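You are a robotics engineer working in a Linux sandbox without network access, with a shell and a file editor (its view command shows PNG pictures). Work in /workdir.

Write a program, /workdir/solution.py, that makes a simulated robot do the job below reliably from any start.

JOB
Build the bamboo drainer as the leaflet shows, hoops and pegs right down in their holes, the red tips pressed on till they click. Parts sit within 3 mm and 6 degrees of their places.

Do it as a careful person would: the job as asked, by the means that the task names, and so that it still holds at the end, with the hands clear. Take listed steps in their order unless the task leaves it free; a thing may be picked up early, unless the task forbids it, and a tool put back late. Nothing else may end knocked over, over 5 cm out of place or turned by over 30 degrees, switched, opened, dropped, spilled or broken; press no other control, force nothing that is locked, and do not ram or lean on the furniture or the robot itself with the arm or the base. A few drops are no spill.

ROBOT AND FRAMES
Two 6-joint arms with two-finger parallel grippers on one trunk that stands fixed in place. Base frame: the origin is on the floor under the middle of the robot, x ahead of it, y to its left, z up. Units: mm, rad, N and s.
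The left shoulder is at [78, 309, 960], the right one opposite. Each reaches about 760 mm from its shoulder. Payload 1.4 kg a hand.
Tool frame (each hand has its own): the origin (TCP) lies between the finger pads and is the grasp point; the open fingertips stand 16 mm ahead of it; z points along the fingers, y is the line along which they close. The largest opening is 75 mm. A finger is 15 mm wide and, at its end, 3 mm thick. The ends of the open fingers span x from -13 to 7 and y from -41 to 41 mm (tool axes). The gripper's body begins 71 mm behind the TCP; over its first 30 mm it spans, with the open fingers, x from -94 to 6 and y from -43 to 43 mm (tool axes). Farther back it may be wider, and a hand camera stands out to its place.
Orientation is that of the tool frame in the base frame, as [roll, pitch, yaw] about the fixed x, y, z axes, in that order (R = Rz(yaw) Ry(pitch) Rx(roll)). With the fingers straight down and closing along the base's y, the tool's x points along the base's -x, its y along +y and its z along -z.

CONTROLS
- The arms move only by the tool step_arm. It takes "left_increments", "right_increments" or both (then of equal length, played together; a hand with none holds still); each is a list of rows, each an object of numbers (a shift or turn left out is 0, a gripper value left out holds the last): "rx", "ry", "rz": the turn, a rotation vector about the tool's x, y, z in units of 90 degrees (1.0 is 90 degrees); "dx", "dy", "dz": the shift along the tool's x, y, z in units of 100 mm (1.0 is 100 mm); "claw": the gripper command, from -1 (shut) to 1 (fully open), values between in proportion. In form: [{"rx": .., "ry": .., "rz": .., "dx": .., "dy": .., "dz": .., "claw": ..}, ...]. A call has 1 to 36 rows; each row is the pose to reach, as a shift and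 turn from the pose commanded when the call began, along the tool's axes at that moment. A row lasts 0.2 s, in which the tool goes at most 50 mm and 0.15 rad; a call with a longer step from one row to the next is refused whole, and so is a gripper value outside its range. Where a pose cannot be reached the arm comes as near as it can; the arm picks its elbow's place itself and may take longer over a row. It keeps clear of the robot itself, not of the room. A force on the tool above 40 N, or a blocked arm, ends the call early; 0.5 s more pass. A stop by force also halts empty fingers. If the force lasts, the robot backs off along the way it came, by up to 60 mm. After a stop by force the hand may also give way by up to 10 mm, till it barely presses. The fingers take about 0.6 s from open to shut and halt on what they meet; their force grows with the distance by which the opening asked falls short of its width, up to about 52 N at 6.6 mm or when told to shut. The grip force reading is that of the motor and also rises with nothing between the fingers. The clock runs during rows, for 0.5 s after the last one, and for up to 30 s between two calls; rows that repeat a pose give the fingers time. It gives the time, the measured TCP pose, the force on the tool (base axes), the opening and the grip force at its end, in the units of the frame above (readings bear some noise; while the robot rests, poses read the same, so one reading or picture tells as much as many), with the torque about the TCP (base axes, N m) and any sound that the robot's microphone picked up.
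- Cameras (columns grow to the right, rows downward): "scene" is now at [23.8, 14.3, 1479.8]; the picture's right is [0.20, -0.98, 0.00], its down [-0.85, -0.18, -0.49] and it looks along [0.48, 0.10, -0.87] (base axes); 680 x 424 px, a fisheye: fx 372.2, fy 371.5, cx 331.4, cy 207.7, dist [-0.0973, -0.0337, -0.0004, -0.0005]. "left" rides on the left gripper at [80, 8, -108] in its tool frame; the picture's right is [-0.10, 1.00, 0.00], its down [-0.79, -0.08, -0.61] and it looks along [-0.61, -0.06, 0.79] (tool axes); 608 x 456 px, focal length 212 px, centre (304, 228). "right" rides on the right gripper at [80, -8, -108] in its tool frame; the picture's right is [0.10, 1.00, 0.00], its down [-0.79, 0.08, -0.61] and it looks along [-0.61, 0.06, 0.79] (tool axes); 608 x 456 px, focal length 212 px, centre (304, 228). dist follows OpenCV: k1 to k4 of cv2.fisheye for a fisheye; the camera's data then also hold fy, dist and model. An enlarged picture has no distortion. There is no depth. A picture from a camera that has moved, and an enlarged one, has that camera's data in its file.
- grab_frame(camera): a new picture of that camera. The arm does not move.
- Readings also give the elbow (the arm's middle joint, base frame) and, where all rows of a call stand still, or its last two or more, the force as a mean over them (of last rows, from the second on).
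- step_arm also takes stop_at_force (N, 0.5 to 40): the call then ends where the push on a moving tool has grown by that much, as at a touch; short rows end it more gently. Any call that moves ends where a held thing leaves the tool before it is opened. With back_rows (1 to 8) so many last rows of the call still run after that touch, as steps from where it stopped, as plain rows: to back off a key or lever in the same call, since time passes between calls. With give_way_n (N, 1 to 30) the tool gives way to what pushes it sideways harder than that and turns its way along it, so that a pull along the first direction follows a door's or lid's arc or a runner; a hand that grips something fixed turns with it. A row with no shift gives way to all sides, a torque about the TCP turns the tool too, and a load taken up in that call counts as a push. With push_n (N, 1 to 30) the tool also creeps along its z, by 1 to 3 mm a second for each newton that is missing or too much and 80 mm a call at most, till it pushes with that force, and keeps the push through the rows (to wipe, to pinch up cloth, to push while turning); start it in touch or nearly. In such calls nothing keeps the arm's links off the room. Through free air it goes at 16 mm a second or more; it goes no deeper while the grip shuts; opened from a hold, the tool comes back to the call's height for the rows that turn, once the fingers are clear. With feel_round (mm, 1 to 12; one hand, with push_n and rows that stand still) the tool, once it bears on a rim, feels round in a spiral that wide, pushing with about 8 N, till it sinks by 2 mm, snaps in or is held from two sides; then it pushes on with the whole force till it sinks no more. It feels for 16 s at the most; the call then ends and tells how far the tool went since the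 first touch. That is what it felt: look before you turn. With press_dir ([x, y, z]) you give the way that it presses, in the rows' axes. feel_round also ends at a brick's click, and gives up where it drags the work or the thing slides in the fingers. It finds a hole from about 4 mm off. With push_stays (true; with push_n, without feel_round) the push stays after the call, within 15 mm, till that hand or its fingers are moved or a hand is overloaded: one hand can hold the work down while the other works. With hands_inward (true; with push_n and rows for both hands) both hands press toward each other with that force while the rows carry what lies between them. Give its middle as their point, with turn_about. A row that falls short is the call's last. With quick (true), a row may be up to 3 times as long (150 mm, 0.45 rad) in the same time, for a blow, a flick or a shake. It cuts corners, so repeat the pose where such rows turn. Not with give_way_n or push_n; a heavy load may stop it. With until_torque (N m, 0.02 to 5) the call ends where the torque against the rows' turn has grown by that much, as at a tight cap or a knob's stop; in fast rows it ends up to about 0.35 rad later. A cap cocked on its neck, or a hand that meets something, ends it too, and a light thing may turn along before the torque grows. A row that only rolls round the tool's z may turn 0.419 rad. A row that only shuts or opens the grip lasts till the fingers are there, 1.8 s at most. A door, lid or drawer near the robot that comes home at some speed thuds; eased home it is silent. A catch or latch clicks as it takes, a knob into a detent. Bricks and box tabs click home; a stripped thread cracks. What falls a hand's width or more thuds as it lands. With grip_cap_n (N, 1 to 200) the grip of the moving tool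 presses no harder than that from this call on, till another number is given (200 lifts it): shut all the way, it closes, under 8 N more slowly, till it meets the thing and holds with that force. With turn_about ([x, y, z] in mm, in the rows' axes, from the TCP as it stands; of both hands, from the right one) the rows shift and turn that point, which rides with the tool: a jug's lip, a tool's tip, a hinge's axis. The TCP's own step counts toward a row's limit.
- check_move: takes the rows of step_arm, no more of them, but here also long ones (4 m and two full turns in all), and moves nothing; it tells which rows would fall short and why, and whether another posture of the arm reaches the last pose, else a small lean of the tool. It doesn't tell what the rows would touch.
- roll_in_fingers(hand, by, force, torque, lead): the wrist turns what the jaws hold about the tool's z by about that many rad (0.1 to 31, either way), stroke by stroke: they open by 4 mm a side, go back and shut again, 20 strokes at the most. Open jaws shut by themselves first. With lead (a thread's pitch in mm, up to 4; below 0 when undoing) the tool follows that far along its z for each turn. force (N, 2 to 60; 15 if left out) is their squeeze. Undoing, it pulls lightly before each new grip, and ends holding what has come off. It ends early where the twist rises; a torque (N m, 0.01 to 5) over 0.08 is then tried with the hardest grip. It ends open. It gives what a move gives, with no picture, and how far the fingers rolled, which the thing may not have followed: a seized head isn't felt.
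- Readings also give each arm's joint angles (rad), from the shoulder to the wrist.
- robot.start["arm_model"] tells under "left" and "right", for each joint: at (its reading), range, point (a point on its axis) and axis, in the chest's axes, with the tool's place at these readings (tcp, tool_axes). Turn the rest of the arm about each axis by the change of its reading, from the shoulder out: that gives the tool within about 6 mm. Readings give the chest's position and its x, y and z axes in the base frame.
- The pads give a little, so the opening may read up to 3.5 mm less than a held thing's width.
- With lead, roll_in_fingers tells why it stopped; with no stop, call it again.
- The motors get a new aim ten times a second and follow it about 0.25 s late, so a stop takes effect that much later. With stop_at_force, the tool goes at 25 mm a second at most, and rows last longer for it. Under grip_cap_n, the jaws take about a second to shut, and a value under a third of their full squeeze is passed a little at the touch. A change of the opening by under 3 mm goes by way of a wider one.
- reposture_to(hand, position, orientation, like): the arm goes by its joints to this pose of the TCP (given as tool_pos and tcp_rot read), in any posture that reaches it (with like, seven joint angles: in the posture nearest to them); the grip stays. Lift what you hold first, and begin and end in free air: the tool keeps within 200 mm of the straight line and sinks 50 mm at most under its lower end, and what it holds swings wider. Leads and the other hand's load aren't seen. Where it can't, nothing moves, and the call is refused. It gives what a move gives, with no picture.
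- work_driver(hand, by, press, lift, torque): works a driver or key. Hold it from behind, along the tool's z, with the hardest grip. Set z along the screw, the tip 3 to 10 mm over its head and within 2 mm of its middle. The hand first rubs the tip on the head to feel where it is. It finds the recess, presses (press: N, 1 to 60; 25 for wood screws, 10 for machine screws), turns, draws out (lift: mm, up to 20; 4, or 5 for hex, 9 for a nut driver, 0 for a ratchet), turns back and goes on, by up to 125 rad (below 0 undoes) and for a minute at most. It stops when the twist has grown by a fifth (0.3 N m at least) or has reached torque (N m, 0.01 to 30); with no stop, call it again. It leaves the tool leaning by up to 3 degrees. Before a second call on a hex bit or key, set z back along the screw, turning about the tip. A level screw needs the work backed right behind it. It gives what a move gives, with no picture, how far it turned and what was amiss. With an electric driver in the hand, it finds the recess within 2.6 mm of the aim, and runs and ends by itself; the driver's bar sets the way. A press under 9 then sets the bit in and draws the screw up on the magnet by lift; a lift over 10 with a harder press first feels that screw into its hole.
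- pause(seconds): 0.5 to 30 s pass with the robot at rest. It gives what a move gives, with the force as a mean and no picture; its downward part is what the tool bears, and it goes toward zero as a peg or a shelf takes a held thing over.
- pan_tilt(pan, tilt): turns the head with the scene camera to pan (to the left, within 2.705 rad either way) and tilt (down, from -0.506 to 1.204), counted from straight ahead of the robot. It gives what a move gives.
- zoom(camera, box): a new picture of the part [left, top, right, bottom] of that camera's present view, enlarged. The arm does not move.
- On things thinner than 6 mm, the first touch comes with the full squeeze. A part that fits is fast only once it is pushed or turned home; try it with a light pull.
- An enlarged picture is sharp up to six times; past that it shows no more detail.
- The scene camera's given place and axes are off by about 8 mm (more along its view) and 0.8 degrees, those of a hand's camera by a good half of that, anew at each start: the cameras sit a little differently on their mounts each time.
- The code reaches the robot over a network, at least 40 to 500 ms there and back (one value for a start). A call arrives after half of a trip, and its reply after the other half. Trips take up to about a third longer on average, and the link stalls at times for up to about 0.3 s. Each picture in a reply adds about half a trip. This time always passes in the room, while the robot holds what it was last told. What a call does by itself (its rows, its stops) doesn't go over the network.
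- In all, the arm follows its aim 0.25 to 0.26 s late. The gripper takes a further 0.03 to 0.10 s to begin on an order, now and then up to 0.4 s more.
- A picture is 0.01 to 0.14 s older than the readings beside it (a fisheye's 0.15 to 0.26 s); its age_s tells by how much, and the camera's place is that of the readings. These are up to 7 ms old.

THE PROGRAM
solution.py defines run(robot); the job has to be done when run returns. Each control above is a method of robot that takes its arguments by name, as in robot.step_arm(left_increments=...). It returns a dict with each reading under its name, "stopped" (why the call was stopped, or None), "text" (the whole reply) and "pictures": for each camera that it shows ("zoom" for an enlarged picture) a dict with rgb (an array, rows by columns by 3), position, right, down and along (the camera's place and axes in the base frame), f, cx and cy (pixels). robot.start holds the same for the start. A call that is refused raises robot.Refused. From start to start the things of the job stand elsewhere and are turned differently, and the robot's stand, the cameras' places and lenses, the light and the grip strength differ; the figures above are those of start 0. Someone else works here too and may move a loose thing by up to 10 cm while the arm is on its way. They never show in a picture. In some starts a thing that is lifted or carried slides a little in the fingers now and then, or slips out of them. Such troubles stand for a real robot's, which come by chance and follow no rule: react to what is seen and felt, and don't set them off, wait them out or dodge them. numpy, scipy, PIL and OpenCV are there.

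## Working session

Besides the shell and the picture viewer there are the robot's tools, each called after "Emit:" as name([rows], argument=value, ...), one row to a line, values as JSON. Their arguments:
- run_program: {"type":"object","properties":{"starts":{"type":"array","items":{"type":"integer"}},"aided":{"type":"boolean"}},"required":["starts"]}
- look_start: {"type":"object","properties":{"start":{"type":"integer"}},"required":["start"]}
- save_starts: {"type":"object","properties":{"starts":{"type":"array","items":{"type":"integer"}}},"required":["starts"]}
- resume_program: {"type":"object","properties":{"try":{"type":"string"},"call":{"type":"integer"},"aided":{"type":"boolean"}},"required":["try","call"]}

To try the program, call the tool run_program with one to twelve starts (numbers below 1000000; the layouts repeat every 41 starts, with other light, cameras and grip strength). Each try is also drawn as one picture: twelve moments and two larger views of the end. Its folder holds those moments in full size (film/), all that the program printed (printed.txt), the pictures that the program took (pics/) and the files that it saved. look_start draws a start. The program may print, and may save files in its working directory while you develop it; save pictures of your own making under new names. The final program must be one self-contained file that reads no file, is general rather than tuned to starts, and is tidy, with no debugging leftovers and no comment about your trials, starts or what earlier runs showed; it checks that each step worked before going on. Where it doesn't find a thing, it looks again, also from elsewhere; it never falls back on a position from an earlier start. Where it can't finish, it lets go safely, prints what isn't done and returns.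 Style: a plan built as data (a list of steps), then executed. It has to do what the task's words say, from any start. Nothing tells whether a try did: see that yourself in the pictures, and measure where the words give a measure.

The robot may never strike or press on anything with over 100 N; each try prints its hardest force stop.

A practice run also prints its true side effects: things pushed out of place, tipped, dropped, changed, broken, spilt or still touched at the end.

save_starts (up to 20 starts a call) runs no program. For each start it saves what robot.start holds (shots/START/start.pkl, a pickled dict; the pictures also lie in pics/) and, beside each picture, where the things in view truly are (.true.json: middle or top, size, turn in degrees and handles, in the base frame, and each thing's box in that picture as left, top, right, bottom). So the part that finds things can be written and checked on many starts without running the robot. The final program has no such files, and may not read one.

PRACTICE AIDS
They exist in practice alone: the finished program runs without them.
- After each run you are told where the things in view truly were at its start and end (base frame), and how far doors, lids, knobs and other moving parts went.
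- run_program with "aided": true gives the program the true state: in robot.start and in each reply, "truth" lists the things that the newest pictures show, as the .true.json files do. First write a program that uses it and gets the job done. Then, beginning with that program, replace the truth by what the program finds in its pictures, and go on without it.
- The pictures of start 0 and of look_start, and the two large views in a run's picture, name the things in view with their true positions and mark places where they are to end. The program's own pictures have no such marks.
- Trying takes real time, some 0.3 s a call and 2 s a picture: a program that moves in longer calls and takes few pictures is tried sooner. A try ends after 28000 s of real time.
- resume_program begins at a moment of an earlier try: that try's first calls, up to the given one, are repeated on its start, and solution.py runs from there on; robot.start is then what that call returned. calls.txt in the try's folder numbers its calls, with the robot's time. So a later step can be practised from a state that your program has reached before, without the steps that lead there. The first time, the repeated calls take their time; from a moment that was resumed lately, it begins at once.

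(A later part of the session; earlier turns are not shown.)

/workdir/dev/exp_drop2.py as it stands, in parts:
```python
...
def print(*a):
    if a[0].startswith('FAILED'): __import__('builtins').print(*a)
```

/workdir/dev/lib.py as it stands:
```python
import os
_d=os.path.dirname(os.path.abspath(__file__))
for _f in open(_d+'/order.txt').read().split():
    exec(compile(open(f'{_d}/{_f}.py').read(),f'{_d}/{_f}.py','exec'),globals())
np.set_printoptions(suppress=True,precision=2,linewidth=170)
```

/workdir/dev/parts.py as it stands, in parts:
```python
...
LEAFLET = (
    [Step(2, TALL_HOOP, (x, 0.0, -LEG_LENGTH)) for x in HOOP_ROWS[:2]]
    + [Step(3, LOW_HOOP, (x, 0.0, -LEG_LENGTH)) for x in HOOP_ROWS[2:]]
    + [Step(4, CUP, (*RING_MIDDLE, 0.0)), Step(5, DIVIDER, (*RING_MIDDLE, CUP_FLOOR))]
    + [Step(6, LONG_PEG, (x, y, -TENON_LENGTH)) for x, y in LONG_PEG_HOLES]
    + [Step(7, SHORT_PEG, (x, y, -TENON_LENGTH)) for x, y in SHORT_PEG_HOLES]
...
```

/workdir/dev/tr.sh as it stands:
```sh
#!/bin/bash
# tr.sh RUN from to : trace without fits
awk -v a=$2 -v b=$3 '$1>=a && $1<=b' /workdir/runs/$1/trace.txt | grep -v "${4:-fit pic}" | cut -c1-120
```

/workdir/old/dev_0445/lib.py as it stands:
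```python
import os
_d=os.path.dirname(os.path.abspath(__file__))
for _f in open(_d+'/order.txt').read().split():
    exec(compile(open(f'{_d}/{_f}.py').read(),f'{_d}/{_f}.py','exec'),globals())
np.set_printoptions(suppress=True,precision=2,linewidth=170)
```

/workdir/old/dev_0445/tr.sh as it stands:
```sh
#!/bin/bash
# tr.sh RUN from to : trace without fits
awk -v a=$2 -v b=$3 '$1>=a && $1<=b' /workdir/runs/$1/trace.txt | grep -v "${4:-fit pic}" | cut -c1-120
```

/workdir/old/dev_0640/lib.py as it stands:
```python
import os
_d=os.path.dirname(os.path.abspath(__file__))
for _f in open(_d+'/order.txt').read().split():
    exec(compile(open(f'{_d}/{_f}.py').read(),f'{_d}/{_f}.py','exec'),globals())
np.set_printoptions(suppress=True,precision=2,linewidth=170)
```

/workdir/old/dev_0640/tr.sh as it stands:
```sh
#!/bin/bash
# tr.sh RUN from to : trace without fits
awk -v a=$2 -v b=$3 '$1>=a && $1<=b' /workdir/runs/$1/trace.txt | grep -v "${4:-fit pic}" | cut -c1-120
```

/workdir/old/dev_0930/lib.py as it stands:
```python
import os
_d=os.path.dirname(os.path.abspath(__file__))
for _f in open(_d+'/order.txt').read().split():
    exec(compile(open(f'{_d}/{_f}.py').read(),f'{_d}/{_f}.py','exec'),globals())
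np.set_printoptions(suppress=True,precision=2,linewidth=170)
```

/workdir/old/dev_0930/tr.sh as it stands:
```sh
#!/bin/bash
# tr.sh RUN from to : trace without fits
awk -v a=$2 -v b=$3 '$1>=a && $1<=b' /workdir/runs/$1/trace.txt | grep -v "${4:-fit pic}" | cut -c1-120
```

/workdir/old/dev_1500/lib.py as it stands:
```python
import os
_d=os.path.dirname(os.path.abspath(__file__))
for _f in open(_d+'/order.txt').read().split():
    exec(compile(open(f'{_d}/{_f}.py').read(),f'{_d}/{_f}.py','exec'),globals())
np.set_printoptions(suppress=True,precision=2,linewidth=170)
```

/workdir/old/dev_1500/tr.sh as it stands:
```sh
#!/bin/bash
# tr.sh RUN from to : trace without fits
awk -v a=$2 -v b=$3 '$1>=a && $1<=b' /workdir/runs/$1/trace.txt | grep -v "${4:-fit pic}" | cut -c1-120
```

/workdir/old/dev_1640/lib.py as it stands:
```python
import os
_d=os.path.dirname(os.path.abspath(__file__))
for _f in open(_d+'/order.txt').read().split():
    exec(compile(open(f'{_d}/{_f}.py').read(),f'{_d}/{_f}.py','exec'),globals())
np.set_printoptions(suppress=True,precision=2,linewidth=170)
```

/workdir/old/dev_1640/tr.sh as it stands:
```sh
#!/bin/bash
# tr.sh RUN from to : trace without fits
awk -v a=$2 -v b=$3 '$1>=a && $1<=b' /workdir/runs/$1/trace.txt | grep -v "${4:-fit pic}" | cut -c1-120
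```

```bash
cd /workdir && bash dev/tr.sh 033_start20 160 315 'fit pic|settle' | cut -c1-150 | head -120
```

```text
160 TAKE tall hoop [455 261 803] lean 28 left 
162    fit pic 63 solids 40 sup 0.90 n 401 moved [0.9 -0.8 0.4][0.2 -0.2 -0.4]
164    fit pic 64 solids 40 sup 0.89 n 359 moved [-0.0 0.4 -0.6][0.0 0.0 0.1]
165   settle True [0.3 -1.6 1.0][0.4 -0.0 -0.1]
166   settle True [-1.0 1.0 -0.2][0.1 0.5 0.1]
167   opening 4.7 grip 52.2
170    fit pic 65 solids 13 sup 0.87 n 165 moved [0.7 0.6 0.7][-0.6 -0.6 -0.1]
170 FIT [-138.2 0.0 -18.0] base [0.0 0.0 1.0]
172    fit pic 66 solids 13 sup 0.88 n 137 moved [-0.1 -0.0 -0.0][0.0 -0.1 -0.0]
172    fit pic 66 solids 27 sup 0.91 n 186 moved [-0.8 -1.2 0.7][0.1 -0.1 -0.1]
172   look  ERR [0.5 -0.6 -0.6] tilt true 9 mine 9
174    fit pic 67 solids 13 sup 0.86 n 137 moved [0.0 0.0 0.1][-0.0 0.0 -0.0]
174    fit pic 67 solids 27 sup 0.91 n 248 moved [1.8 -0.6 -0.0][-0.0 0.1 -0.1]
174   look  ERR [0.3 0.5 -0.3] tilt true 1 mine 1
176    fit pic 68 solids 13 sup 0.89 n 137 moved [-0.0 -0.0 -0.1][0.0 -0.0 -0.0]
176    fit pic 68 solids 27 sup 0.89 n 253 moved [-0.4 0.0 0.3][-0.0 -0.1 0.0]
176   look  ERR [0.5 -0.2 -0.9] tilt true 0 mine 1
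176  enter lean 28 [1.9 -1.5 39.4][-0.1 -0.9 0.2]
177   slack [2 3] [0.0 0.1 3.5 -2.8 0.2 0.0]
178   slack [2 3] [-0.0 0.3 2.5 -3.1 0.0 -0.5]
179   slack [2 3] [0.5 0.4 3.7 -3.1 -0.4 -0.9]
180   slack [2 3] [0.6 0.4 4.4 -3.5 -0.6 -1.0]
181   settle False [1.2 -0.9 3.2][0.2 -0.9 0.0]
182    fit pic 69 solids 13 sup 0.91 n 176 moved [0.0 -0.0 -0.0][0.0 0.1 -0.0]
182    fit pic 69 solids 11 sup 0.97 n 53 moved [-0.0 -0.0 -0.5][-0.0 0.1 -0.0]
182   look [1.2 -0.9 28.6][0.3 -0.9 0.0] ERR [-0.2 -0.0 -0.7] tilt true 1 mine 1
182   slack [2 3] [1.0 0.5 4.2 -3.6 -0.6 -0.7]
184   slack [3] [1.1 -2.4 0.2 3.4 -0.8 -0.7]
185   slack [1] [0.8 -3.0 2.3 0.8 -2.1 -1.4]
186   settle False [-1.2 1.2 -0.1][0.6 0.9 0.0]
186   slack [1 2 4] [0.9 -2.7 4.0 -1.7 -2.5 -1.3]
189   wriggle [1.2 -2.5 23.6][-0.9 -0.4 0.2] F [-2 0 -1]
189   corr [-3.4 0.7 5.4] bias [0.0 0.0 0.0]
190   bear 0.0 [1.3 -2.0 22.8][-0.7 -0.4 0.1] F [-0 0 -0]
191   bear 3.0 [-1.8 2.5 16.7][0.3 0.1 0.3] F [3 -0 1]
192   bear 3.0 [-1.2 2.0 15.7][0.3 -0.0 0.2] F [1 0 2]
193   bear 0.0 [0.1 1.1 14.5][0.2 0.1 0.2] F [4 -1 -0]
194   go [1.5 1.0 14.2][0.5 1.1 0.1] F [-4 2 0]
194  enter lean 26 [1.5 1.0 14.2][0.5 1.1 0.1]
195   slack [3] [0.0 -0.2 1.2 -3.7 0.2 -0.2]
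197   slack [2 3] [-0.1 0.0 3.5 -5.2 0.5 -1.3]
198   slack [2 3] [0.1 0.3 2.9 -3.6 0.5 -1.4]
199   settle False [-0.3 -0.0 2.5][0.2 0.6 -0.1]
200    fit pic 70 solids 13 sup 0.92 n 175 moved [0.0 -0.0 0.0][-0.0 -0.1 0.0]
200    fit pic 70 solids 11 sup 0.95 n 74 moved [0.5 0.1 0.6][-0.1 -0.0 0.0]
200   look [-0.5 -0.1 27.0][0.2 0.5 -0.1] ERR [0.1 0.3 -0.9] tilt true 1 mine 0
200   slack [2 3] [0.1 0.1 5.2 -5.1 0.7 -1.7]
201   slack [2 3] [0.5 0.1 5.6 -6.0 1.0 -2.0]
204   settle False [1.2 -0.0 1.6][0.3 0.0 0.2]
204   slack [3] [0.5 1.1 2.0 -2.9 1.6 -0.9]
207   wriggle [1.5 0.4 13.8][0.1 -0.1 -0.2] F [-4 2 -3]
207   corr [1.6 -0.3 -2.7] bias [-3.4 0.7 5.4]
208   bear 0.0 [1.4 0.1 12.3][-0.0 -0.3 -0.1] F [8 -3 0]
209   bear 0.0 [1.0 -0.3 11.9][-0.0 -0.2 -0.1] F [4 -0 2]
210   bear 3.0 [-0.3 0.3 11.6][0.3 -0.1 0.0] F [-1 1 2]
211   bear 0.0 [1.2 0.1 19.2][0.1 -0.3 -0.2] F [5 -1 0]
211   slack [2 3] [-0.3 0.6 6.5 -6.4 -0.9 -1.6]
212   go [-0.5 -0.2 25.2][0.2 0.1 -0.3] F [-5 1 -2]
212  enter lean 27 [-0.5 -0.2 25.2][0.2 0.1 -0.3]
212   settle True [-0.5 -0.2 0.2][0.2 0.1 -0.3]
213    fit pic 71 solids 13 sup 0.91 n 175 moved [-0.0 0.0 0.0][0.0 -0.0 0.0]
213    fit pic 71 solids 11 sup 0.95 n 67 moved [0.0 0.2 -0.2][-0.0 -0.0 -0.0]
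213   look [-0.5 -0.4 25.5][0.2 0.1 -0.2] ERR [0.3 -0.2 -0.2] tilt true 0 mine 0
214   slack [2] [-0.1 0.1 -3.1 1.7 0.5 1.2]
215   settle True [0.3 -0.2 0.1][0.1 -0.1 -0.1]
218   wriggle [1.3 -1.0 17.8][-0.3 -0.5 0.2] F [1 -1 -1]
218   corr [-0.4 0.1 0.7] bias [-1.8 0.3 2.7]
219   bear 0.0 [0.8 -2.0 20.4][-0.2 -0.4 0.1] F [-9 3 -2]
220   bear 3.0 [-3.5 2.5 15.2][0.4 0.6 0.0] F [-1 1 1]
221   bear 3.0 [-3.8 1.9 15.3][0.4 0.7 0.0] F [-3 0 2]
222   bear 0.0 [-1.4 -0.1 15.0][0.2 0.1 -0.1] F [-2 1 -2]
223   go [-2.5 1.0 19.3][0.3 0.7 0.1] F [-7 2 -2]
223  enter lean 27 [-2.5 1.0 19.3][0.3 0.7 0.1]
226   slack [4] [0.0 -0.3 0.2 -0.1 2.8 0.3]
228   settle False [-1.0 0.1 -2.5][0.1 0.4 0.0]
229    fit pic 72 solids 13 sup 0.90 n 176 moved [0.0 0.0 0.0][0.1 -0.0 0.0]
229    fit pic 72 solids 11 sup 0.96 n 66 moved [0.2 1.5 -0.3][-0.0 -0.0 0.1]
229   look [-1.1 -1.2 22.8][0.2 0.4 -0.0] ERR [-0.4 0.1 -0.1] tilt true 1 mine 0
229   slack [4] [0.0 0.1 -2.5 2.1 3.0 0.3]
230   slack [4] [0.6 0.1 -1.8 1.4 2.5 0.4]
231   slack [2 4] [0.1 0.3 -4.5 1.9 3.0 0.3]
232   slack [4] [0.5 -0.2 -0.0 -0.2 3.0 0.5]
233   settle False [0.7 -1.1 1.8][0.4 0.4 0.0]
233   slack [4] [0.4 -0.3 1.8 -1.5 3.2 0.8]
236   wriggle [-0.9 0.6 16.1][0.1 -0.7 -0.4] F [0 -1 -2]
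236   corr [0.5 -0.1 -0.8] bias [-2.2 0.4 3.4]
237   bear 0.0 [0.6 0.3 17.4][0.0 -0.8 -0.2] F [-4 1 -1]
238   bear 3.0 [-4.3 2.5 14.9][0.6 0.4 -0.1] F [0 0 0]
239   bear 3.0 [-3.9 2.5 14.7][0.5 0.4 -0.1] F [-4 1 1]
240   bear 0.0 [-1.8 0.6 15.3][0.3 0.2 -0.2] F [7 -2 -1]
241   go [-2.4 -1.3 23.7][0.1 0.4 -0.4] F [-8 3 -2]
241  enter lean 27 [-2.4 -1.3 23.7][0.1 0.4 -0.4]
242   slack [2] [-0.4 -0.3 2.8 -1.1 1.5 0.8]
244   slack [4] [-0.1 -0.2 1.6 0.1 3.2 0.5]
245   slack [4] [-0.6 0.1 -0.1 1.2 3.6 0.7]
246   settle False [-0.2 -0.6 0.8][0.1 0.1 -0.1]
247    fit pic 73 solids 13 sup 0.92 n 173 moved [-0.0 0.0 0.0][0.1 -0.0 0.0]
247    fit pic 73 solids 11 sup 0.96 n 67 moved [0.3 0.5 0.2][0.0 -0.0 0.1]
247   look [-0.5 -0.9 25.7][0.2 0.2 -0.1] ERR [-0.5 0.3 0.0] tilt true 0 mine 0
247   slack [4] [-0.7 -0.3 2.5 -1.0 3.3 0.6]
248   slack [4] [-0.8 -0.2 -0.2 -0.2 2.9 0.8]
249   slack [2 4] [-0.6 -0.7 3.1 -2.2 2.9 0.6]
250   settle True [-0.1 -0.5 0.5][0.3 0.2 -0.1]
250   slack [4] [-0.7 -0.5 1.0 -1.0 3.0 0.6]
253   wriggle [2.3 -2.5 21.3][-0.4 -1.0 -0.0] F [0 1 -1]
253   corr [-2.2 0.5 3.5] bias [-1.7 0.3 2.7]
254   bear 0.0 [1.8 -1.3 21.4][-0.2 -0.8 0.1] F [-8 2 -2]
255   bear 3.0 [-4.7 2.6 15.4][0.6 0.8 0.1] F [-7 1 -1]
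256   bear 3.0 [-4.1 2.4 15.3][0.5 0.7 0.1] F [0 0 2]
257   bear 0.0 [-1.1 0.1 15.9][0.2 0.1 0.1] F [6 -2 -0]
258   go [1.4 -1.7 22.6][0.1 0.3 -0.0] F [-3 1 -1]
258  enter lean 27 [1.4 -1.7 22.6][0.1 0.3 -0.0]
262   slack [4] [-0.3 -0.3 1.4 -0.8 3.0 1.0]
263   settle False [0.4 -0.8 2.4][0.1 0.3 -0.0]
264    fit pic 74 solids 13 sup 0.92 n 175 moved [-0.0 0.0 0.1][0.1 -0.1 0.0]
264    fit pic 74 solids 11 sup 0.94 n 73 moved [0.4 -0.7 0.6][-0.0 -0.1 0.0]
264   look [0.1 0.2 26.9][0.3 0.3 0.0] ERR [-0.0 -0.3 -0.2] tilt true 1 mine 0
264   slack [4] [-0.5 0.2 0.1 -0.2 3.1 1.5]
265   slack [2 4] [-0.8 1.0 -2.8 1.1 3.4 0.3]
266   slack [4] [-0.7 1.0 -1.3 -0.6 3.1 0.5]
```

```bash
cd /workdir && cat dev/settles.py; python3 dev/settles.py 033; python3 dev/settles.py 031; python3 dev/fric.py 033_start20 | grep joint; cat dev/lag.py
```

```text
import sys,re,glob,numpy as np,collections
for a in sys.argv[1:]:
    R=collections.defaultdict(list)
    for f in glob.glob('/workdir/runs/'+a+'*/trace.txt'):
        L=[l for l in open(f) if 'fit pic' not in l and 'slack' not in l]
        for l,nx in zip(L,L[1:]):
            if ' settle ' in l:
                w=nx.split()[1]; v=np.array([float(x) for x in re.findall(r'-?\d+\.\d',l)])
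                R[w].append(('False' in l,np.linalg.norm(v[:2]),abs(v[2]),np.linalg.norm(v[3:])))
    for k,v in sorted(R.items()):
        v=np.array(v,float); print(a,'before',k,len(v),'False %.2f'%v[:,0].mean(),'xy pct50/90/99',np.percentile(v[:,1],[50,90,99]).round(1),'z',np.percentile(v[:,2],[50,90,99]).round(1),'rot',np.percentile(v[:,3],[50,90,99]).round(1))
033 before SLID 1 False 1.00 xy pct50/90/99 [1.3 1.3 1.3] z [2.3 2.3 2.3] rot [0.2 0.2 0.2]
033 before look 360 False 0.28 xy pct50/90/99 [0.7 1.8 3.7] z [1. 2. 6.] rot [0.4 0.8 1.3]
033 before opening 257 False 0.08 xy pct50/90/99 [0.8 1.2 2.9] z [0.8 1.4 2.2] rot [0.4 0.7 1. ]
033 before retreat 1 False 1.00 xy pct50/90/99 [1.8 1.8 1.8] z [0.1 0.1 0.1] rot [0.5 0.5 0.5]
033 before settle 209 False 0.02 xy pct50/90/99 [1.1 1.9 2.4] z [0.8 2.  2.7] rot [0.3 0.6 0.9]
033 before wriggle 210 False 0.32 xy pct50/90/99 [0.6 1.4 2.7] z [1.  2.4 4.6] rot [0.5 0.8 1.1]
031 before look 361 False 0.25 xy pct50/90/99 [0.6 1.5 3.3] z [1.  1.9 3.9] rot [0.4 0.8 1.1]
031 before opening 261 False 0.11 xy pct50/90/99 [0.7 1.3 4.5] z [0.8 1.4 7.9] rot [0.4 0.7 2.7]
031 before settle 169 False 0.02 xy pct50/90/99 [1.  1.7 2.1] z [0.7 1.8 2.4] rot [0.3 0.5 0.8]
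031 before wriggle 214 False 0.35 xy pct50/90/99 [0.7 1.6 3. ] z [1.  1.9 4.3] rot [0.5 0.8 1.1]
joint 0 n 12 fit 0.38 + 0.000 per 100mm mad 0.03 per-arm scale [1.03 1.03 1.03 1.03 1.03]
joint 1 n 39 fit 0.45 + 0.119 per 100mm mad 0.15 per-arm scale [0.95 0.98 1.01 1.03 1.06]
joint 2 n 53 fit 0.56 + 0.007 per 100mm mad 0.26 per-arm scale [1.   1.03 1.06 1.09 1.12]
joint 3 n 44 fit 0.47 + 0.152 per 100mm mad 0.19 per-arm scale [0.82 0.94 1.05 1.17 1.28]
joint 5 n 11 fit 0.00 + 8.272 per 100mm mad 0.06 per-arm scale [0.84 0.84 0.84 0.84 0.84]
import sys; sys.path.insert(0,'dev')
from lib import *
from logs import Log
np.set_printoptions(precision=1,suppress=True,linewidth=200,floatmode='fixed',sign=' ')
def series(run, side):
    L=Log('runs/'+run); st=L.log[0][2]
    ch=Chain(st['arm_model'][side],np.array(st['chest position']))
    cmd=read_pose(st,side); out=[]; q0=ch.inverse(cmd); a0=q0
    for i,(n,kw,r) in enumerate(L.log):
        if n!='step_arm' or side+'_increments' not in kw or side+'_tool_pos' not in r: continue
        w=kw[side+'_increments'][-1]
        D=frame(Rotation.from_rotvec(np.array([w['rx'],w['ry'],w['rz']])*np.pi/2).as_matrix(),np.array([w['dx'],w['dy'],w['dz']])*100)
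        cmd=cmd@D; q=ch.inverse(read_pose(r,side))
        if r['stopped']: cmd=read_pose(r,side)
        a=ch.inverse(cmd); out.append((i,len(kw[side+'_increments']),q,a-q,q-q0,a-a0,r['time'])); q0,a0=q,a
    return out
if __name__=='__main__':
    for i,n,q,lag,dq,da,t in series(sys.argv[1],sys.argv[2]):
        if int(sys.argv[3])<=i<=int(sys.argv[4]): print(i,'%2d'%n,'q',np.degrees(q[1:4]),'lag',np.degrees(lag[:5]),'dq',np.degrees(dq[1:4]),'daim',np.degrees(da[1:4]))
```

```bash
cd /workdir && python3 dev/lag.py 033_start20 left 171 215 | cut -c1-150; cat dev/tries.py | head -30; python3 dev/tries.py 029 030 031 033
```

```text
172  9 q [ 58.0 -54.9 -26.3] lag [-0.4  0.1  0.8 -0.9  0.5] dq [12.7 -3.4 -1.7] daim [12.6 -3.6 -1.1]
174  4 q [ 57.9 -48.7 -32.1] lag [-0.2 -0.0 -0.9  0.1  0.2] dq [-0.1  6.2 -5.8] daim [-0.2  4.5 -4.8]
176  4 q [ 57.9 -47.4 -33.2] lag [-0.2  0.1  0.1 -0.6  0.2] dq [-0.1  1.3 -1.1] daim [ 0.0  2.3 -1.9]
177  3 q [ 57.7 -45.9 -34.2] lag [-0.2  0.2 -0.2 -0.7  0.2] dq [-0.1  1.5 -1.0] daim [ 0.0  1.1 -1.0]
178  2 q [ 57.6 -45.8 -34.6] lag [-0.1  0.4  0.1 -0.7 -0.5] dq [-0.1  0.2 -0.4] daim [ 0.0  0.5 -0.4]
179  2 q [ 57.6 -45.7 -34.6] lag [-0.1  0.4  0.3 -0.8 -0.5] dq [-0.0  0.1 -0.1] daim [ 0.0  0.3 -0.2]
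180  2 q [ 57.6 -45.6 -34.7] lag [-0.1  0.4  0.3 -0.8 -0.5] dq [-0.0  0.1 -0.1] daim [ 0.0  0.0 -0.1]
182  3 q [ 59.7 -45.4 -35.7] lag [-0.1  0.8 -0.4  0.3  0.0] dq [ 2.1  0.2 -0.9] daim [ 2.5 -0.5  0.1]
183  3 q [ 60.2 -47.0 -34.5] lag [-0.1  0.2 -1.5  1.5 -0.6] dq [ 0.5 -1.6  1.2] daim [-0.0 -2.6  2.4]
184  3 q [ 60.7 -49.3 -32.5] lag [ 0.2 -0.2 -0.8  0.8 -0.9] dq [ 0.4 -2.3  2.0] daim [-0.0 -1.6  1.3]
185  2 q [ 60.8 -50.4 -31.4] lag [ 0.2 -0.1 -0.2  0.1 -1.0] dq [ 0.1 -1.1  1.1] daim [ 0.3 -0.5  0.4]
186 36 q [ 58.1 -44.6 -36.8] lag [ 0.1 -0.8  0.0 -0.7  0.1] dq [-2.7  5.8 -5.4] daim [-3.5  6.0 -6.2]
187 36 q [ 57.9 -44.7 -35.8] lag [-0.1 -0.8  0.5 -0.8  0.2] dq [-0.2 -0.1  1.0] daim [-0.2  0.4  0.9]
188  1 q [ 57.9 -44.9 -35.7] lag [ 0.0 -0.9  0.7 -0.9  0.1] dq [ 0.0 -0.1  0.1] daim [ 0.0  0.0  0.0]
189  1 q [ 58.0 -44.8 -35.8] lag [-0.1 -0.1  0.5 -0.8  0.6] dq [ 0.0  0.1 -0.1] daim [ 0.8 -0.1 -0.0]
190  3 q [ 58.0 -43.9 -35.9] lag [-0.1  1.4 -0.4  0.9  0.7] dq [ 0.1  0.9 -0.1] daim [ 1.5  0.0  1.7]
191  1 q [ 58.1 -43.9 -36.2] lag [-0.0  1.6 -0.0  0.4  0.5] dq [ 0.1  0.0 -0.2] daim [ 0.3  0.4 -0.8]
192  3 q [ 59.1 -45.4 -35.4] lag [-0.0  0.2 -0.7  0.2 -0.2] dq [ 1.0 -1.6  0.7] daim [-0.4 -2.2  0.5]
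193  6 q [ 60.9 -50.3 -31.4] lag [-0.0  0.6 -1.4  0.8 -0.2] dq [ 1.8 -4.9  4.1] daim [ 2.2 -5.6  4.7]
194  3 q [ 59.8 -50.1 -30.1] lag [-0.3 -1.4 -0.4 -0.2 -0.6] dq [-1.1  0.2  1.3] daim [-3.1  1.2  0.3]
195  2 q [ 58.8 -49.1 -31.0] lag [-0.3 -0.8 -1.1 -0.2 -0.6] dq [-1.0  1.0 -0.9] daim [-0.4  0.4 -0.9]
196  2 q [ 59.3 -50.0 -30.6] lag [-0.3 -1.2  0.2 -1.1 -0.0] dq [ 0.4 -1.0  0.4] daim [ 0.0  0.3 -0.5]
197  2 q [ 59.0 -49.5 -30.8] lag [-0.3 -1.0  0.0 -0.7 -0.0] dq [-0.3  0.5 -0.3] daim [-0.1  0.3  0.2]
198  2 q [ 59.2 -49.8 -30.6] lag [-0.3 -1.2  0.7 -1.1  0.0] dq [ 0.2 -0.3  0.2] daim [ 0.0  0.4 -0.2]
200  2 q [ 59.1 -49.7 -30.7] lag [-0.2 -1.1  0.8 -1.3  0.1] dq [-0.1  0.1 -0.1] daim [ 0.0  0.2 -0.3]
201  2 q [ 58.3 -47.5 -32.4] lag [-0.2 -0.3 -1.2  0.2  0.3] dq [-0.8  2.2 -1.7] daim [ 0.0  0.2 -0.1]
202  2 q [ 58.4 -47.6 -32.4] lag [-0.3 -0.4 -0.7 -0.3  0.5] dq [ 0.0 -0.1  0.0] daim [ 0.0  0.5 -0.5]
203  2 q [ 58.4 -47.4 -32.8] lag [-0.2 -0.4 -0.3 -0.4  0.3] dq [ 0.1  0.2 -0.5] daim [ 0.0  0.6 -0.6]
204 36 q [ 57.9 -44.5 -35.6] lag [-0.1 -0.6  0.9 -1.4 -0.3] dq [-0.6  2.9 -2.8] daim [-0.7  4.1 -3.8]
205 36 q [ 57.7 -43.9 -35.8] lag [-0.0 -0.6 -0.0 -0.4  0.3] dq [-0.1  0.7 -0.2] daim [-0.1 -0.2  0.9]
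206  2 q [ 57.9 -44.3 -35.6] lag [ 0.0 -0.7  0.4 -0.6  0.2] dq [ 0.2 -0.4  0.3] daim [-0.0 -0.0  0.0]
207  1 q [ 57.4 -42.9 -36.7] lag [ 0.0 -0.5  0.6 -0.8  0.2] dq [-0.5  1.4 -1.1] daim [-0.3  1.6 -1.3]
208  1 q [ 57.5 -43.1 -36.5] lag [ 0.0 -0.6  0.8 -0.9  0.2] dq [ 0.1 -0.2  0.1] daim [ 0.1  0.0 -0.0]
209  3 q [ 57.5 -43.0 -36.3] lag [ 0.1  0.7  1.5 -0.0  0.6] dq [-0.0  0.0  0.2] daim [ 1.2  0.6  1.1]
210  4 q [ 57.6 -45.0 -34.7] lag [-0.1 -0.8  0.5 -0.8 -0.4] dq [ 0.2 -2.0  1.6] daim [-1.3 -2.9  0.8]
211  3 q [ 58.9 -48.1 -32.3] lag [-0.0 -0.1  0.8 -0.6 -0.3] dq [ 1.2 -3.2  2.4] daim [ 1.9 -2.9  2.5]
213  2 q [ 58.8 -46.4 -33.8] lag [-0.0  0.1  0.4 -0.7 -0.2] dq [-0.1  1.7 -1.5] daim [ 0.0  1.4 -1.5]
214  2 q [ 59.0 -47.4 -33.5] lag [-0.1 -0.2  0.6 -1.0  0.0] dq [ 0.2 -1.0  0.3] daim [-0.0 -0.8 -0.0]
215 36 q [ 57.5 -43.5 -37.0] lag [-0.1 -0.6 -0.1 -0.6  0.2] dq [-1.5  3.8 -3.5] daim [-2.0  3.2 -3.1]
import sys,glob,re,collections
R=collections.defaultdict(list)
for a in sys.argv[1:]:
  for d in sorted(glob.glob('runs/'+a+'*')):
    k=None
    for l in open(d+'/trace.txt'):
        if 'TAKE' in l: k=l.split('TAKE')[1].split('[')[0].strip(); R[k].append(0)
        elif ' enter' in l: R[k][-1]+=1
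for k,v in R.items(): print(k,sorted(collections.Counter(v).items()))
tall hoop [(0, 36), (1, 47), (2, 11), (3, 3), (8, 1), (9, 1)]
low hoop [(0, 4), (1, 49), (2, 4), (3, 2), (4, 1), (5, 1)]
cup [(0, 5), (1, 30), (4, 1)]
divider [(0, 12), (1, 25), (2, 3), (4, 1), (20, 4)]
long peg [(0, 5), (1, 41), (2, 11), (3, 1), (4, 2)]
short peg [(0, 3), (1, 44), (2, 8), (3, 4), (5, 1)]
red tip [(0, 14), (1, 98), (2, 5), (10, 1)]
```

```bash
cd /workdir && cat > dev/fails.py <<'EOF'
import sys,glob,re,numpy as np
num=lambda s:[float(x) for x in re.findall(r'-?\d+\.\d+',s)]
TR={'tall hoop':18,'low hoop':18,'long peg':None,'short peg':None}
sys.path.insert(0,'dev')
from lib import *
K={s.kind.name:s.kind for s in LEAFLET}
for a in sys.argv[1:]:
  for d in sorted(glob.glob('runs/'+a+'*')):
    ents=[];k=None
    for l in open(d+'/trace.txt'):
        if 'TAKE' in l: k=l.split('TAKE')[1].split('[')[0].strip(); n=0
        elif ' enter' in l: ents.append(dict(k=k,n=n,at=l.split()[0],lean=l.split()[3],b=[],ok=False)); n+=1
        elif not ents: continue
        elif '  look' in l and 'ERR' in l and 'w' not in ents[-1]: ents[-1]['err']=num(l.split('ERR')[1])[:3]
        elif 'wriggle' in l: ents[-1]['w']=num(l)[:3]
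        elif ' corr' in l: ents[-1]['c']=num(l)
        elif ' bear' in l: ents[-1]['b'].append(num(l)[:4])
    for e,nx in zip(ents,ents[1:]):
        if nx['n']==e['n']+1 and 'w' in e and e['b'] and e['k'] not in('divider',):
            t=K[e['k']].travel; bz=e['c'][5]; b=np.array(e['b'])
            print(d[5:].replace('start',''),e['at'],e['k'][:6],e['n'],'L',e['lean'],'err',e.get('err'),'bias',e['c'][3:5],'xy',e['w'][:2],'h %.1f'%(e['w'][2]+bz-t),'pressed %.1f'%(b[:,3].min()+bz-t))
EOF
python3 dev/fails.py 031 033 | sed 's/, /,/g' | cut -c1-150
```

```text
031_100 108 tall h 0 L 30 err [0.2,0.2,-1.9] bias [0.0,0.0] xy [0.5,-1.0] h -2.6 pressed -10.9
031_100 433 long p 0 L 25 err [0.1,-0.0,-0.4] bias [0.0,0.0] xy [3.1,-0.5] h 4.0 pressed -1.9
031_100 542 short  0 L 5 err [-0.8,-0.8,-1.3] bias [0.0,0.0] xy [3.8,-2.8] h -1.4 pressed -3.6
031_82 459 long p 0 L 20 err [-0.2,-0.8,1.0] bias [0.0,0.0] xy [3.9,1.7] h 0.2 pressed -1.2
031_82 521 short  0 L 29 err [-1.3,-0.3,0.8] bias [0.0,0.0] xy [0.3,1.1] h -0.8 pressed -3.9
031_82 583 short  0 L 19 err [-0.7,0.8,-0.4] bias [0.0,0.0] xy [-0.8,4.0] h 2.4 pressed -1.4
031_82 600 short  1 L 20 err [-1.6,-0.1,0.8] bias [-1.5,-1.4] xy [1.8,-1.6] h -0.9 pressed -1.7
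031_85 252 low ho 0 L 19 err [-1.7,1.2,-0.4] bias [0.0,0.0] xy [0.1,0.5] h -0.8 pressed -1.8
031_85 410 long p 0 L 26 err [0.5,1.5,0.3] bias [0.0,0.0] xy [3.6,2.5] h -1.2 pressed -2.1
031_86 165 tall h 0 L 19 err [0.2,0.9,-0.7] bias [0.0,0.0] xy [2.5,-0.8] h -1.6 pressed -11.9
031_86 417 long p 0 L 30 err [1.2,0.4,-0.5] bias [0.0,0.0] xy [1.8,-0.1] h -0.7 pressed -2.0
031_87 160 tall h 0 L 4 err [-2.1,-2.7,-5.9] bias [0.0,0.0] xy [5.1,-0.0] h -6.0 pressed -6.5
031_87 501 short  0 L 10 err [-1.3,1.3,-2.7] bias [0.0,0.0] xy [1.8,0.3] h -2.8 pressed -4.2
031_87 514 short  1 L 11 err [-1.2,0.3,-2.5] bias [-0.4,0.3] xy [5.3,6.0] h -3.6 pressed -4.3
031_89 422 long p 0 L 31 err [0.3,0.4,0.0] bias [0.0,0.0] xy [3.3,0.2] h 4.4 pressed -2.3
031_89 437 long p 1 L 31 err [0.8,0.0,-0.5] bias [-2.9,-2.0] xy [-0.9,1.0] h 0.7 pressed -2.2
031_89 499 long p 0 L 11 err [-0.3,0.3,1.1] bias [0.0,0.0] xy [6.0,2.3] h 3.0 pressed -2.5
031_89 558 short  0 L 1 err [0.6,0.1,0.4] bias [0.0,0.0] xy [6.7,4.5] h 0.0 pressed -1.3
031_89 570 short  1 L 1 err [0.1,0.3,0.9] bias [0.3,-0.2] xy [2.5,1.2] h -0.6 pressed -1.5
031_89 585 short  2 L 1 err [0.0,-0.4,1.1] bias [0.2,-0.1] xy [0.9,4.3] h -0.2 pressed -2.1
031_89 599 short  3 L 1 err [0.2,-0.1,0.5] bias [0.3,-0.2] xy [4.6,1.0] h 0.4 pressed -1.3
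031_89 787 red ti 0 L 6 err [-0.4,0.3,-1.9] bias [0.0,0.0] xy [3.7,0.6] h -3.7 pressed -8.8
031_94 111 tall h 0 L 58 err [-1.3,-0.6,-1.6] bias [0.0,0.0] xy [0.3,-1.0] h 0.4 pressed -1.7
031_94 126 tall h 1 L 58 err [-1.1,-1.3,-1.7] bias [-0.9,0.3] xy [0.9,-5.4] h -2.6 pressed -5.0
031_94 145 tall h 2 L 59 err [-1.4,-0.9,-0.7] bias [0.8,-0.3] xy [2.9,-3.0] h -2.1 pressed -4.3
031_94 171 tall h 3 L 61 err [-1.0,-0.2,-1.8] bias [0.8,-0.3] xy [-1.2,-3.8] h -2.0 pressed -4.0
031_94 192 tall h 4 L 62 err [-1.4,-0.7,-1.3] bias [0.7,-0.2] xy [1.1,-5.5] h -4.0 pressed -6.3
031_94 206 tall h 5 L 62 err [-0.9,-0.3,-1.2] bias [2.1,-0.5] xy [2.4,-1.4] h -1.5 pressed -4.1
031_94 228 tall h 6 L 66 err [-1.6,-0.4,-0.9] bias [0.6,-0.3] xy [-1.4,-5.0] h -0.7 pressed -4.4
031_94 244 tall h 7 L 66 err [-1.2,-0.3,-1.3] bias [-0.2,-0.1] xy [7.1,-2.1] h -2.3 pressed -3.8
031_96 185 tall h 0 L 49 err [-0.4,-0.8,-0.5] bias [0.0,0.0] xy [0.7,-5.0] h -1.3 pressed -1.8
031_98 414 long p 0 L 20 err [-0.2,0.2,-0.6] bias [0.0,0.0] xy [3.7,3.7] h -0.9 pressed -1.6
031_98 428 long p 1 L 22 err [1.4,-1.4,-0.4] bias [-0.1,-0.0] xy [-1.8,-0.2] h -1.0 pressed -5.0
031_98 443 long p 2 L 21 err [0.8,-0.6,0.0] bias [-0.0,-0.0] xy [-0.5,1.5] h -1.2 pressed -2.5
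031_99 106 tall h 0 L 19 err [1.5,-1.0,-1.4] bias [0.0,0.0] xy [0.9,-0.9] h -2.9 pressed -7.9
031_99 163 tall h 0 L 17 err [1.7,-0.3,-0.6] bias [0.0,0.0] xy [0.8,2.0] h -8.3 pressed -8.9
031_99 172 tall h 1 L 17 err [1.0,-0.4,-0.6] bias [0.0,0.0] xy [0.2,-4.6] h -1.4 pressed -2.3
031_99 291 low ho 0 L 39 err [-0.6,-0.3,1.0] bias [0.0,0.0] xy [7.3,-0.3] h 1.0 pressed -0.3
031_99 309 low ho 1 L 39 err [0.4,0.0,0.1] bias [-1.5,-0.0] xy [0.3,-0.2] h 0.4 pressed -0.8
031_99 625 short  0 L 5 err [-0.1,0.1,-0.1] bias [0.0,0.0] xy [3.1,-0.6] h -0.8 pressed -1.5
031_99 727 red ti 0 L 9 err [0.6,-1.6,-1.7] bias [0.0,0.0] xy [5.3,3.8] h -3.3 pressed -8.2
033_164 420 long p 0 L 20 err [-1.2,-0.1,-0.1] bias [0.0,0.0] xy [4.8,2.6] h -0.6 pressed -2.1
033_164 440 long p 1 L 21 err [-0.4,0.1,0.1] bias [-0.1,-0.1] xy [2.0,2.8] h -0.3 pressed -1.4
033_164 463 long p 2 L 21 err [-0.7,-0.4,-0.3] bias [-0.3,-0.3] xy [2.7,2.7] h -0.6 pressed -2.1
033_176 500 short  0 L 36 err [-0.1,0.6,0.2] bias [0.0,0.0] xy [3.1,3.4] h 0.0 pressed -1.4
033_176 563 short  0 L 30 err [0.2,-0.2,-0.4] bias [0.0,0.0] xy [1.4,2.1] h -0.8 pressed -1.6
033_178 160 tall h 0 L 50 err [0.9,-0.8,-0.8] bias [0.0,0.0] xy [4.3,-1.8] h 6.2 pressed -0.9
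033_178 178 tall h 1 L 51 err [0.6,-0.3,-0.6] bias [-4.5,0.9] xy [-0.8,-2.9] h 1.5 pressed -1.8
033_178 304 low ho 0 L 38 err [0.7,-0.4,0.3] bias [0.0,0.0] xy [8.1,-3.0] h -1.6 pressed -2.7
033_178 553 short  0 L 47 err [-0.4,-0.4,0.4] bias [0.0,0.0] xy [2.5,0.3] h 2.8 pressed -0.4
033_178 570 short  1 L 45 err [-0.1,-1.3,0.3] bias [-1.8,-3.0] xy [1.5,0.2] h -0.7 pressed -0.9
033_20 176 tall h 0 L 28 err [-0.2,-0.0,-0.7] bias [0.0,0.0] xy [1.2,-2.5] h 5.6 pressed -3.5
033_20 194 tall h 1 L 26 err [0.1,0.3,-0.9] bias [-3.4,0.7] xy [1.5,0.4] h 1.2 pressed -1.0
033_20 212 tall h 2 L 27 err [0.3,-0.2,-0.2] bias [-1.8,0.3] xy [1.3,-1.0] h 2.5 pressed -0.3
033_20 223 tall h 3 L 27 err [-0.4,0.1,-0.1] bias [-2.2,0.4] xy [-0.9,0.6] h 1.5 pressed 0.1
033_20 241 tall h 4 L 27 err [-0.5,0.3,0.0] bias [-1.7,0.3] xy [2.3,-2.5] h 6.0 pressed 0.0
033_20 258 tall h 5 L 27 err [-0.0,-0.3,-0.2] bias [-4.0,0.8] xy [0.2,0.3] h 1.5 pressed 0.6
033_20 360 tall h 0 L 34 err [0.0,0.4,-0.8] bias [0.0,0.0] xy [1.2,-1.4] h 0.8 pressed -1.9
033_20 440 low ho 0 L 37 err [-0.0,0.0,-0.2] bias [0.0,0.0] xy [1.5,0.9] h -5.3 pressed -8.4
033_20 456 low ho 1 L 37 err [-0.0,0.2,-0.7] bias [3.5,-0.3] xy [9.5,-6.4] h -1.5 pressed 0.0
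033_20 466 low ho 2 L 39 err [0.2,-0.3,-1.2] bias [1.3,-0.1] xy [10.8,-4.5] h -1.3 pressed -0.3
033_20 485 low ho 3 L 41 err [-0.3,0.6,-1.1] bias [0.6,0.0] xy [-1.7,-3.7] h 0.4 pressed -1.0
033_20 555 low ho 0 L 47 err [0.3,0.6,-0.2] bias [0.0,0.0] xy [4.4,0.0] h -0.2 pressed -0.8
033_22 106 tall h 0 L 20 err [-0.9,-0.5,-0.9] bias [0.0,0.0] xy [0.8,1.8] h -3.9 pressed -7.5
033_22 249 low ho 0 L 30 err [-1.1,-0.0,0.8] bias [0.0,0.0] xy [6.4,-0.7] h 0.6 pressed -0.9
033_22 269 low ho 1 L 29 err [-0.4,-0.6,0.3] bias [-1.0,0.3] xy [-0.1,-0.7] h -3.1 pressed -4.3
033_22 290 low ho 2 L 31 err [-0.4,-0.4,-0.8] bias [1.2,-0.4] xy [8.3,-1.1] h -1.3 pressed -2.2
033_22 520 long p 0 L 5 err [0.8,0.5,0.1] bias [0.0,0.0] xy [-1.6,1.0] h -0.5 pressed -1.5
033_22 571 short  0 L 0 err [0.4,-1.1,0.2] bias [0.0,0.0] xy [3.4,-0.5] h -0.9 pressed -1.6
033_22 584 short  1 L 1 err [0.0,-0.6,0.4] bias [0.0,-0.0] xy [1.9,1.8] h -1.2 pressed -2.1
033_24 431 long p 0 L 25 err [0.4,0.4,-0.1] bias [0.0,0.0] xy [2.6,2.8] h -0.9 pressed -1.6
033_25 106 tall h 0 L 58 err [1.2,-0.6,-1.9] bias [0.0,0.0] xy [2.6,-3.1] h -1.3 pressed -4.1
033_25 480 long p 0 L 19 err [-0.7,-0.9,0.2] bias [0.0,0.0] xy [2.2,1.4] h -0.4 pressed -1.6
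033_25 532 short  0 L 10 err [-1.3,0.6,-0.1] bias [0.0,0.0] xy [2.3,1.0] h 0.5 pressed -1.4
033_25 638 red ti 0 L 25 err [-0.8,1.3,-0.6] bias [0.0,0.0] xy [0.4,-0.5] h -1.2 pressed -7.7
033_26 524 short  0 L 11 err [-0.2,0.3,0.1] bias [0.0,0.0] xy [1.9,1.9] h -0.1 pressed -1.2
033_27 146 tall h 0 L 31 err [-0.3,-0.4,-0.9] bias [0.0,0.0] xy [1.7,0.5] h -1.6 pressed -2.5
033_27 166 tall h 1 L 30 err [-0.6,-0.4,-0.9] bias [0.3,-0.3] xy [5.7,-8.7] h -2.1 pressed -0.3
033_28 104 tall h 0 L 44 err [1.2,2.1,-1.6] bias [0.0,0.0] xy [4.6,2.0] h 0.2 pressed -2.0
033_28 723 red ti 0 L 35 err [-0.7,-2.1,-0.4] bias [0.0,0.0] xy [3.3,2.6] h -1.4 pressed -5.3
```

```bash
cd /workdir; cat dev/exp_spiral.py; sed -n 1,108p dev/parts.py | grep -n "Kind(\|feel\|travel\|push" 
```

```text
def _spiral(arm, goal, point, radius, turns, first):
    t = np.linspace(0, 1, 12 * turns + 1)[1:, None]
    circles = radius * np.minimum(t / 0.85, (1 - t) / 0.15) * np.c_[np.cos(2 * np.pi * turns * t), np.sin(2 * np.pi * turns * t), 0 * t]
    way = arm.q + np.minimum(first * t / 0.1, first + (1 - first) * t) * (arm.reach(goal) - arm.q)
    way[:, 2:5] += circles @ np.linalg.pinv(arm.model.jacobian(arm.q, point)[:3, 2:5], 0.1).T
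    arm.follow(way, 3.0)
_STR = [None, (3, 5, .7, 7), (6, 6, .7, 7), (9, 7, .7, 7), (6, 6, .8, 4)]
_enter0 = Handler.enter
_rng = np.random.default_rng(1)
def _exp(self, seat, aside):
    arm, kind = self.arm, self.kind
    _H[:] = self, seat
    if not getattr(self, 'done', False):
        self.done = True
        tol = np.array([0.8, 0.8, 2.0, 0.015, 0.015, 0.01 if len(kind.feet) > 1 else 0.04]); res = [[] for _ in _STR]
        for k in range(6):
            ang = _rng.uniform(0, 6.28); r = 0.0 if k < 2 else 2.2
            for i, s in enumerate(_STR):
                arm.settle(self.goal(seat, kind.travel + HOVER), self.held.T[:3, 3], tol)
                if i % 2 == 0: self.look(30.0, needed=False)
                st = shifted(seat, [r * np.cos(ang), r * np.sin(ang), 0])
                arm.settle(self.goal(st, kind.travel + 3.0), self.held.T[:3, 3], tol, 4)
                self.free_lag = arm.aim - arm.q - arm.heading * FRICTION
                if s is None: arm.wriggle(self.goal(st, kind.travel - FIRST_DIP), self.held.T[:3, 3], 1.0)
                else: _spiral(arm, self.goal(st, kind.travel - s[3]), self.held.T[:3, 3], *s[:3])
                z0 = self.offset(seat)[2] - kind.travel
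                for f in (0, 2):
                    arm.bear(arm.reach(self.goal(st, kind.travel - 11)), self.free_lag + arm.heading * FRICTION, self.held.T[:3, 3], f)
                z = self.offset(seat)[2] - kind.travel
                res[i].append(('IN' if z < -7.5 else 'no') + '%.0f/%.0f' % (-z0, -z))
                self.ease_off(st)
                rise = np.linspace(0, kind.travel + HOVER + 3 - self.offset(seat)[2], 6)[1:]
                arm.go(shifted(arm.tool, np.outer(rise, UP)), 6.0)
        open('exp.txt', 'a').write('%s L%s\n' % (kind.name, _lean(arm.tool)) + ''.join('  %s %s\n' % (s, ' '.join(x)) for s, x in zip(_STR, res)))
    return _enter0(self, seat, aside)
Handler.enter = _exp
_mp = make_plan
def make_plan(base, arms):
    p = _mp(base, arms); return [p[0], p[6], p[8]]
def print(*a): pass
18:    travel: float = 0.0      # how deep it goes into its place
19:    feel: float = 3.0        # how widely it is circled to find the way in
20:    push: tuple = (0, 6)     # the least and the most with which it is pressed home (N)
57:    return Kind(name, solids, 'grey', [(0, y, bar) for y in (-20, 20)], 2, height, width=6.0, grips=(bar,),
58:                in_fingers=-5.0, travel=LEG_LENGTH, feel=6.0, push=(6, 15),
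67:    return Kind(name, solids, 'bamboo', [(0, 0, 35), (0, 0, shoulder - 12)], ROUND, height, width=14.0,
68:                grips=(shoulder - 24, shoulder - 14, shoulder - 6), travel=TENON_LENGTH, feel=6.0, push=(6, 15),
74:CUP = Kind('cup', [upright_rod(CUP_FLOOR, 90.0, 29.0, bore=26.6, rims='b'),
77:           in_fingers=0.0, squeeze=20.0, travel=RING_HEIGHT, lying=on_its_side(90.0, 29.0))
78:DIVIDER = Kind('divider', [box((-25, 25), (-1.15, 1.15), (0, 80), 'all'), box((-1.15, 1.15), (-25, 25), (0, 80), 'all'),
81:               in_fingers=5.0, travel=CUP.height - CUP_FLOOR, lying=on_its_side(110.0, 18.5, np.pi / 4))
82:TIP = Kind('red tip', [upright_rod(0.0, 1.25, 7.6), upright_rod(-0.01, 0.0, 4.0, rims='a'),
85:           travel=NUB_LENGTH, feel=2.0, push=(15, 15), lying=on_its_side(19.2, 8.88))
86:BASE = Kind('base', [BOARD, RING] + MOUTHS, 'red',
89:    Kind('hoop packing', [box((-94.5, 94.5), (-129.5, 129.5), (-PACKING_THICKNESS, 0.0))], 'grey', [], 1,
91:    Kind('peg packing', [box((-74.5, 74.5), (-129.5, 129.5), (-PACKING_THICKNESS, 0.0))], 'grey', [], 1,
```

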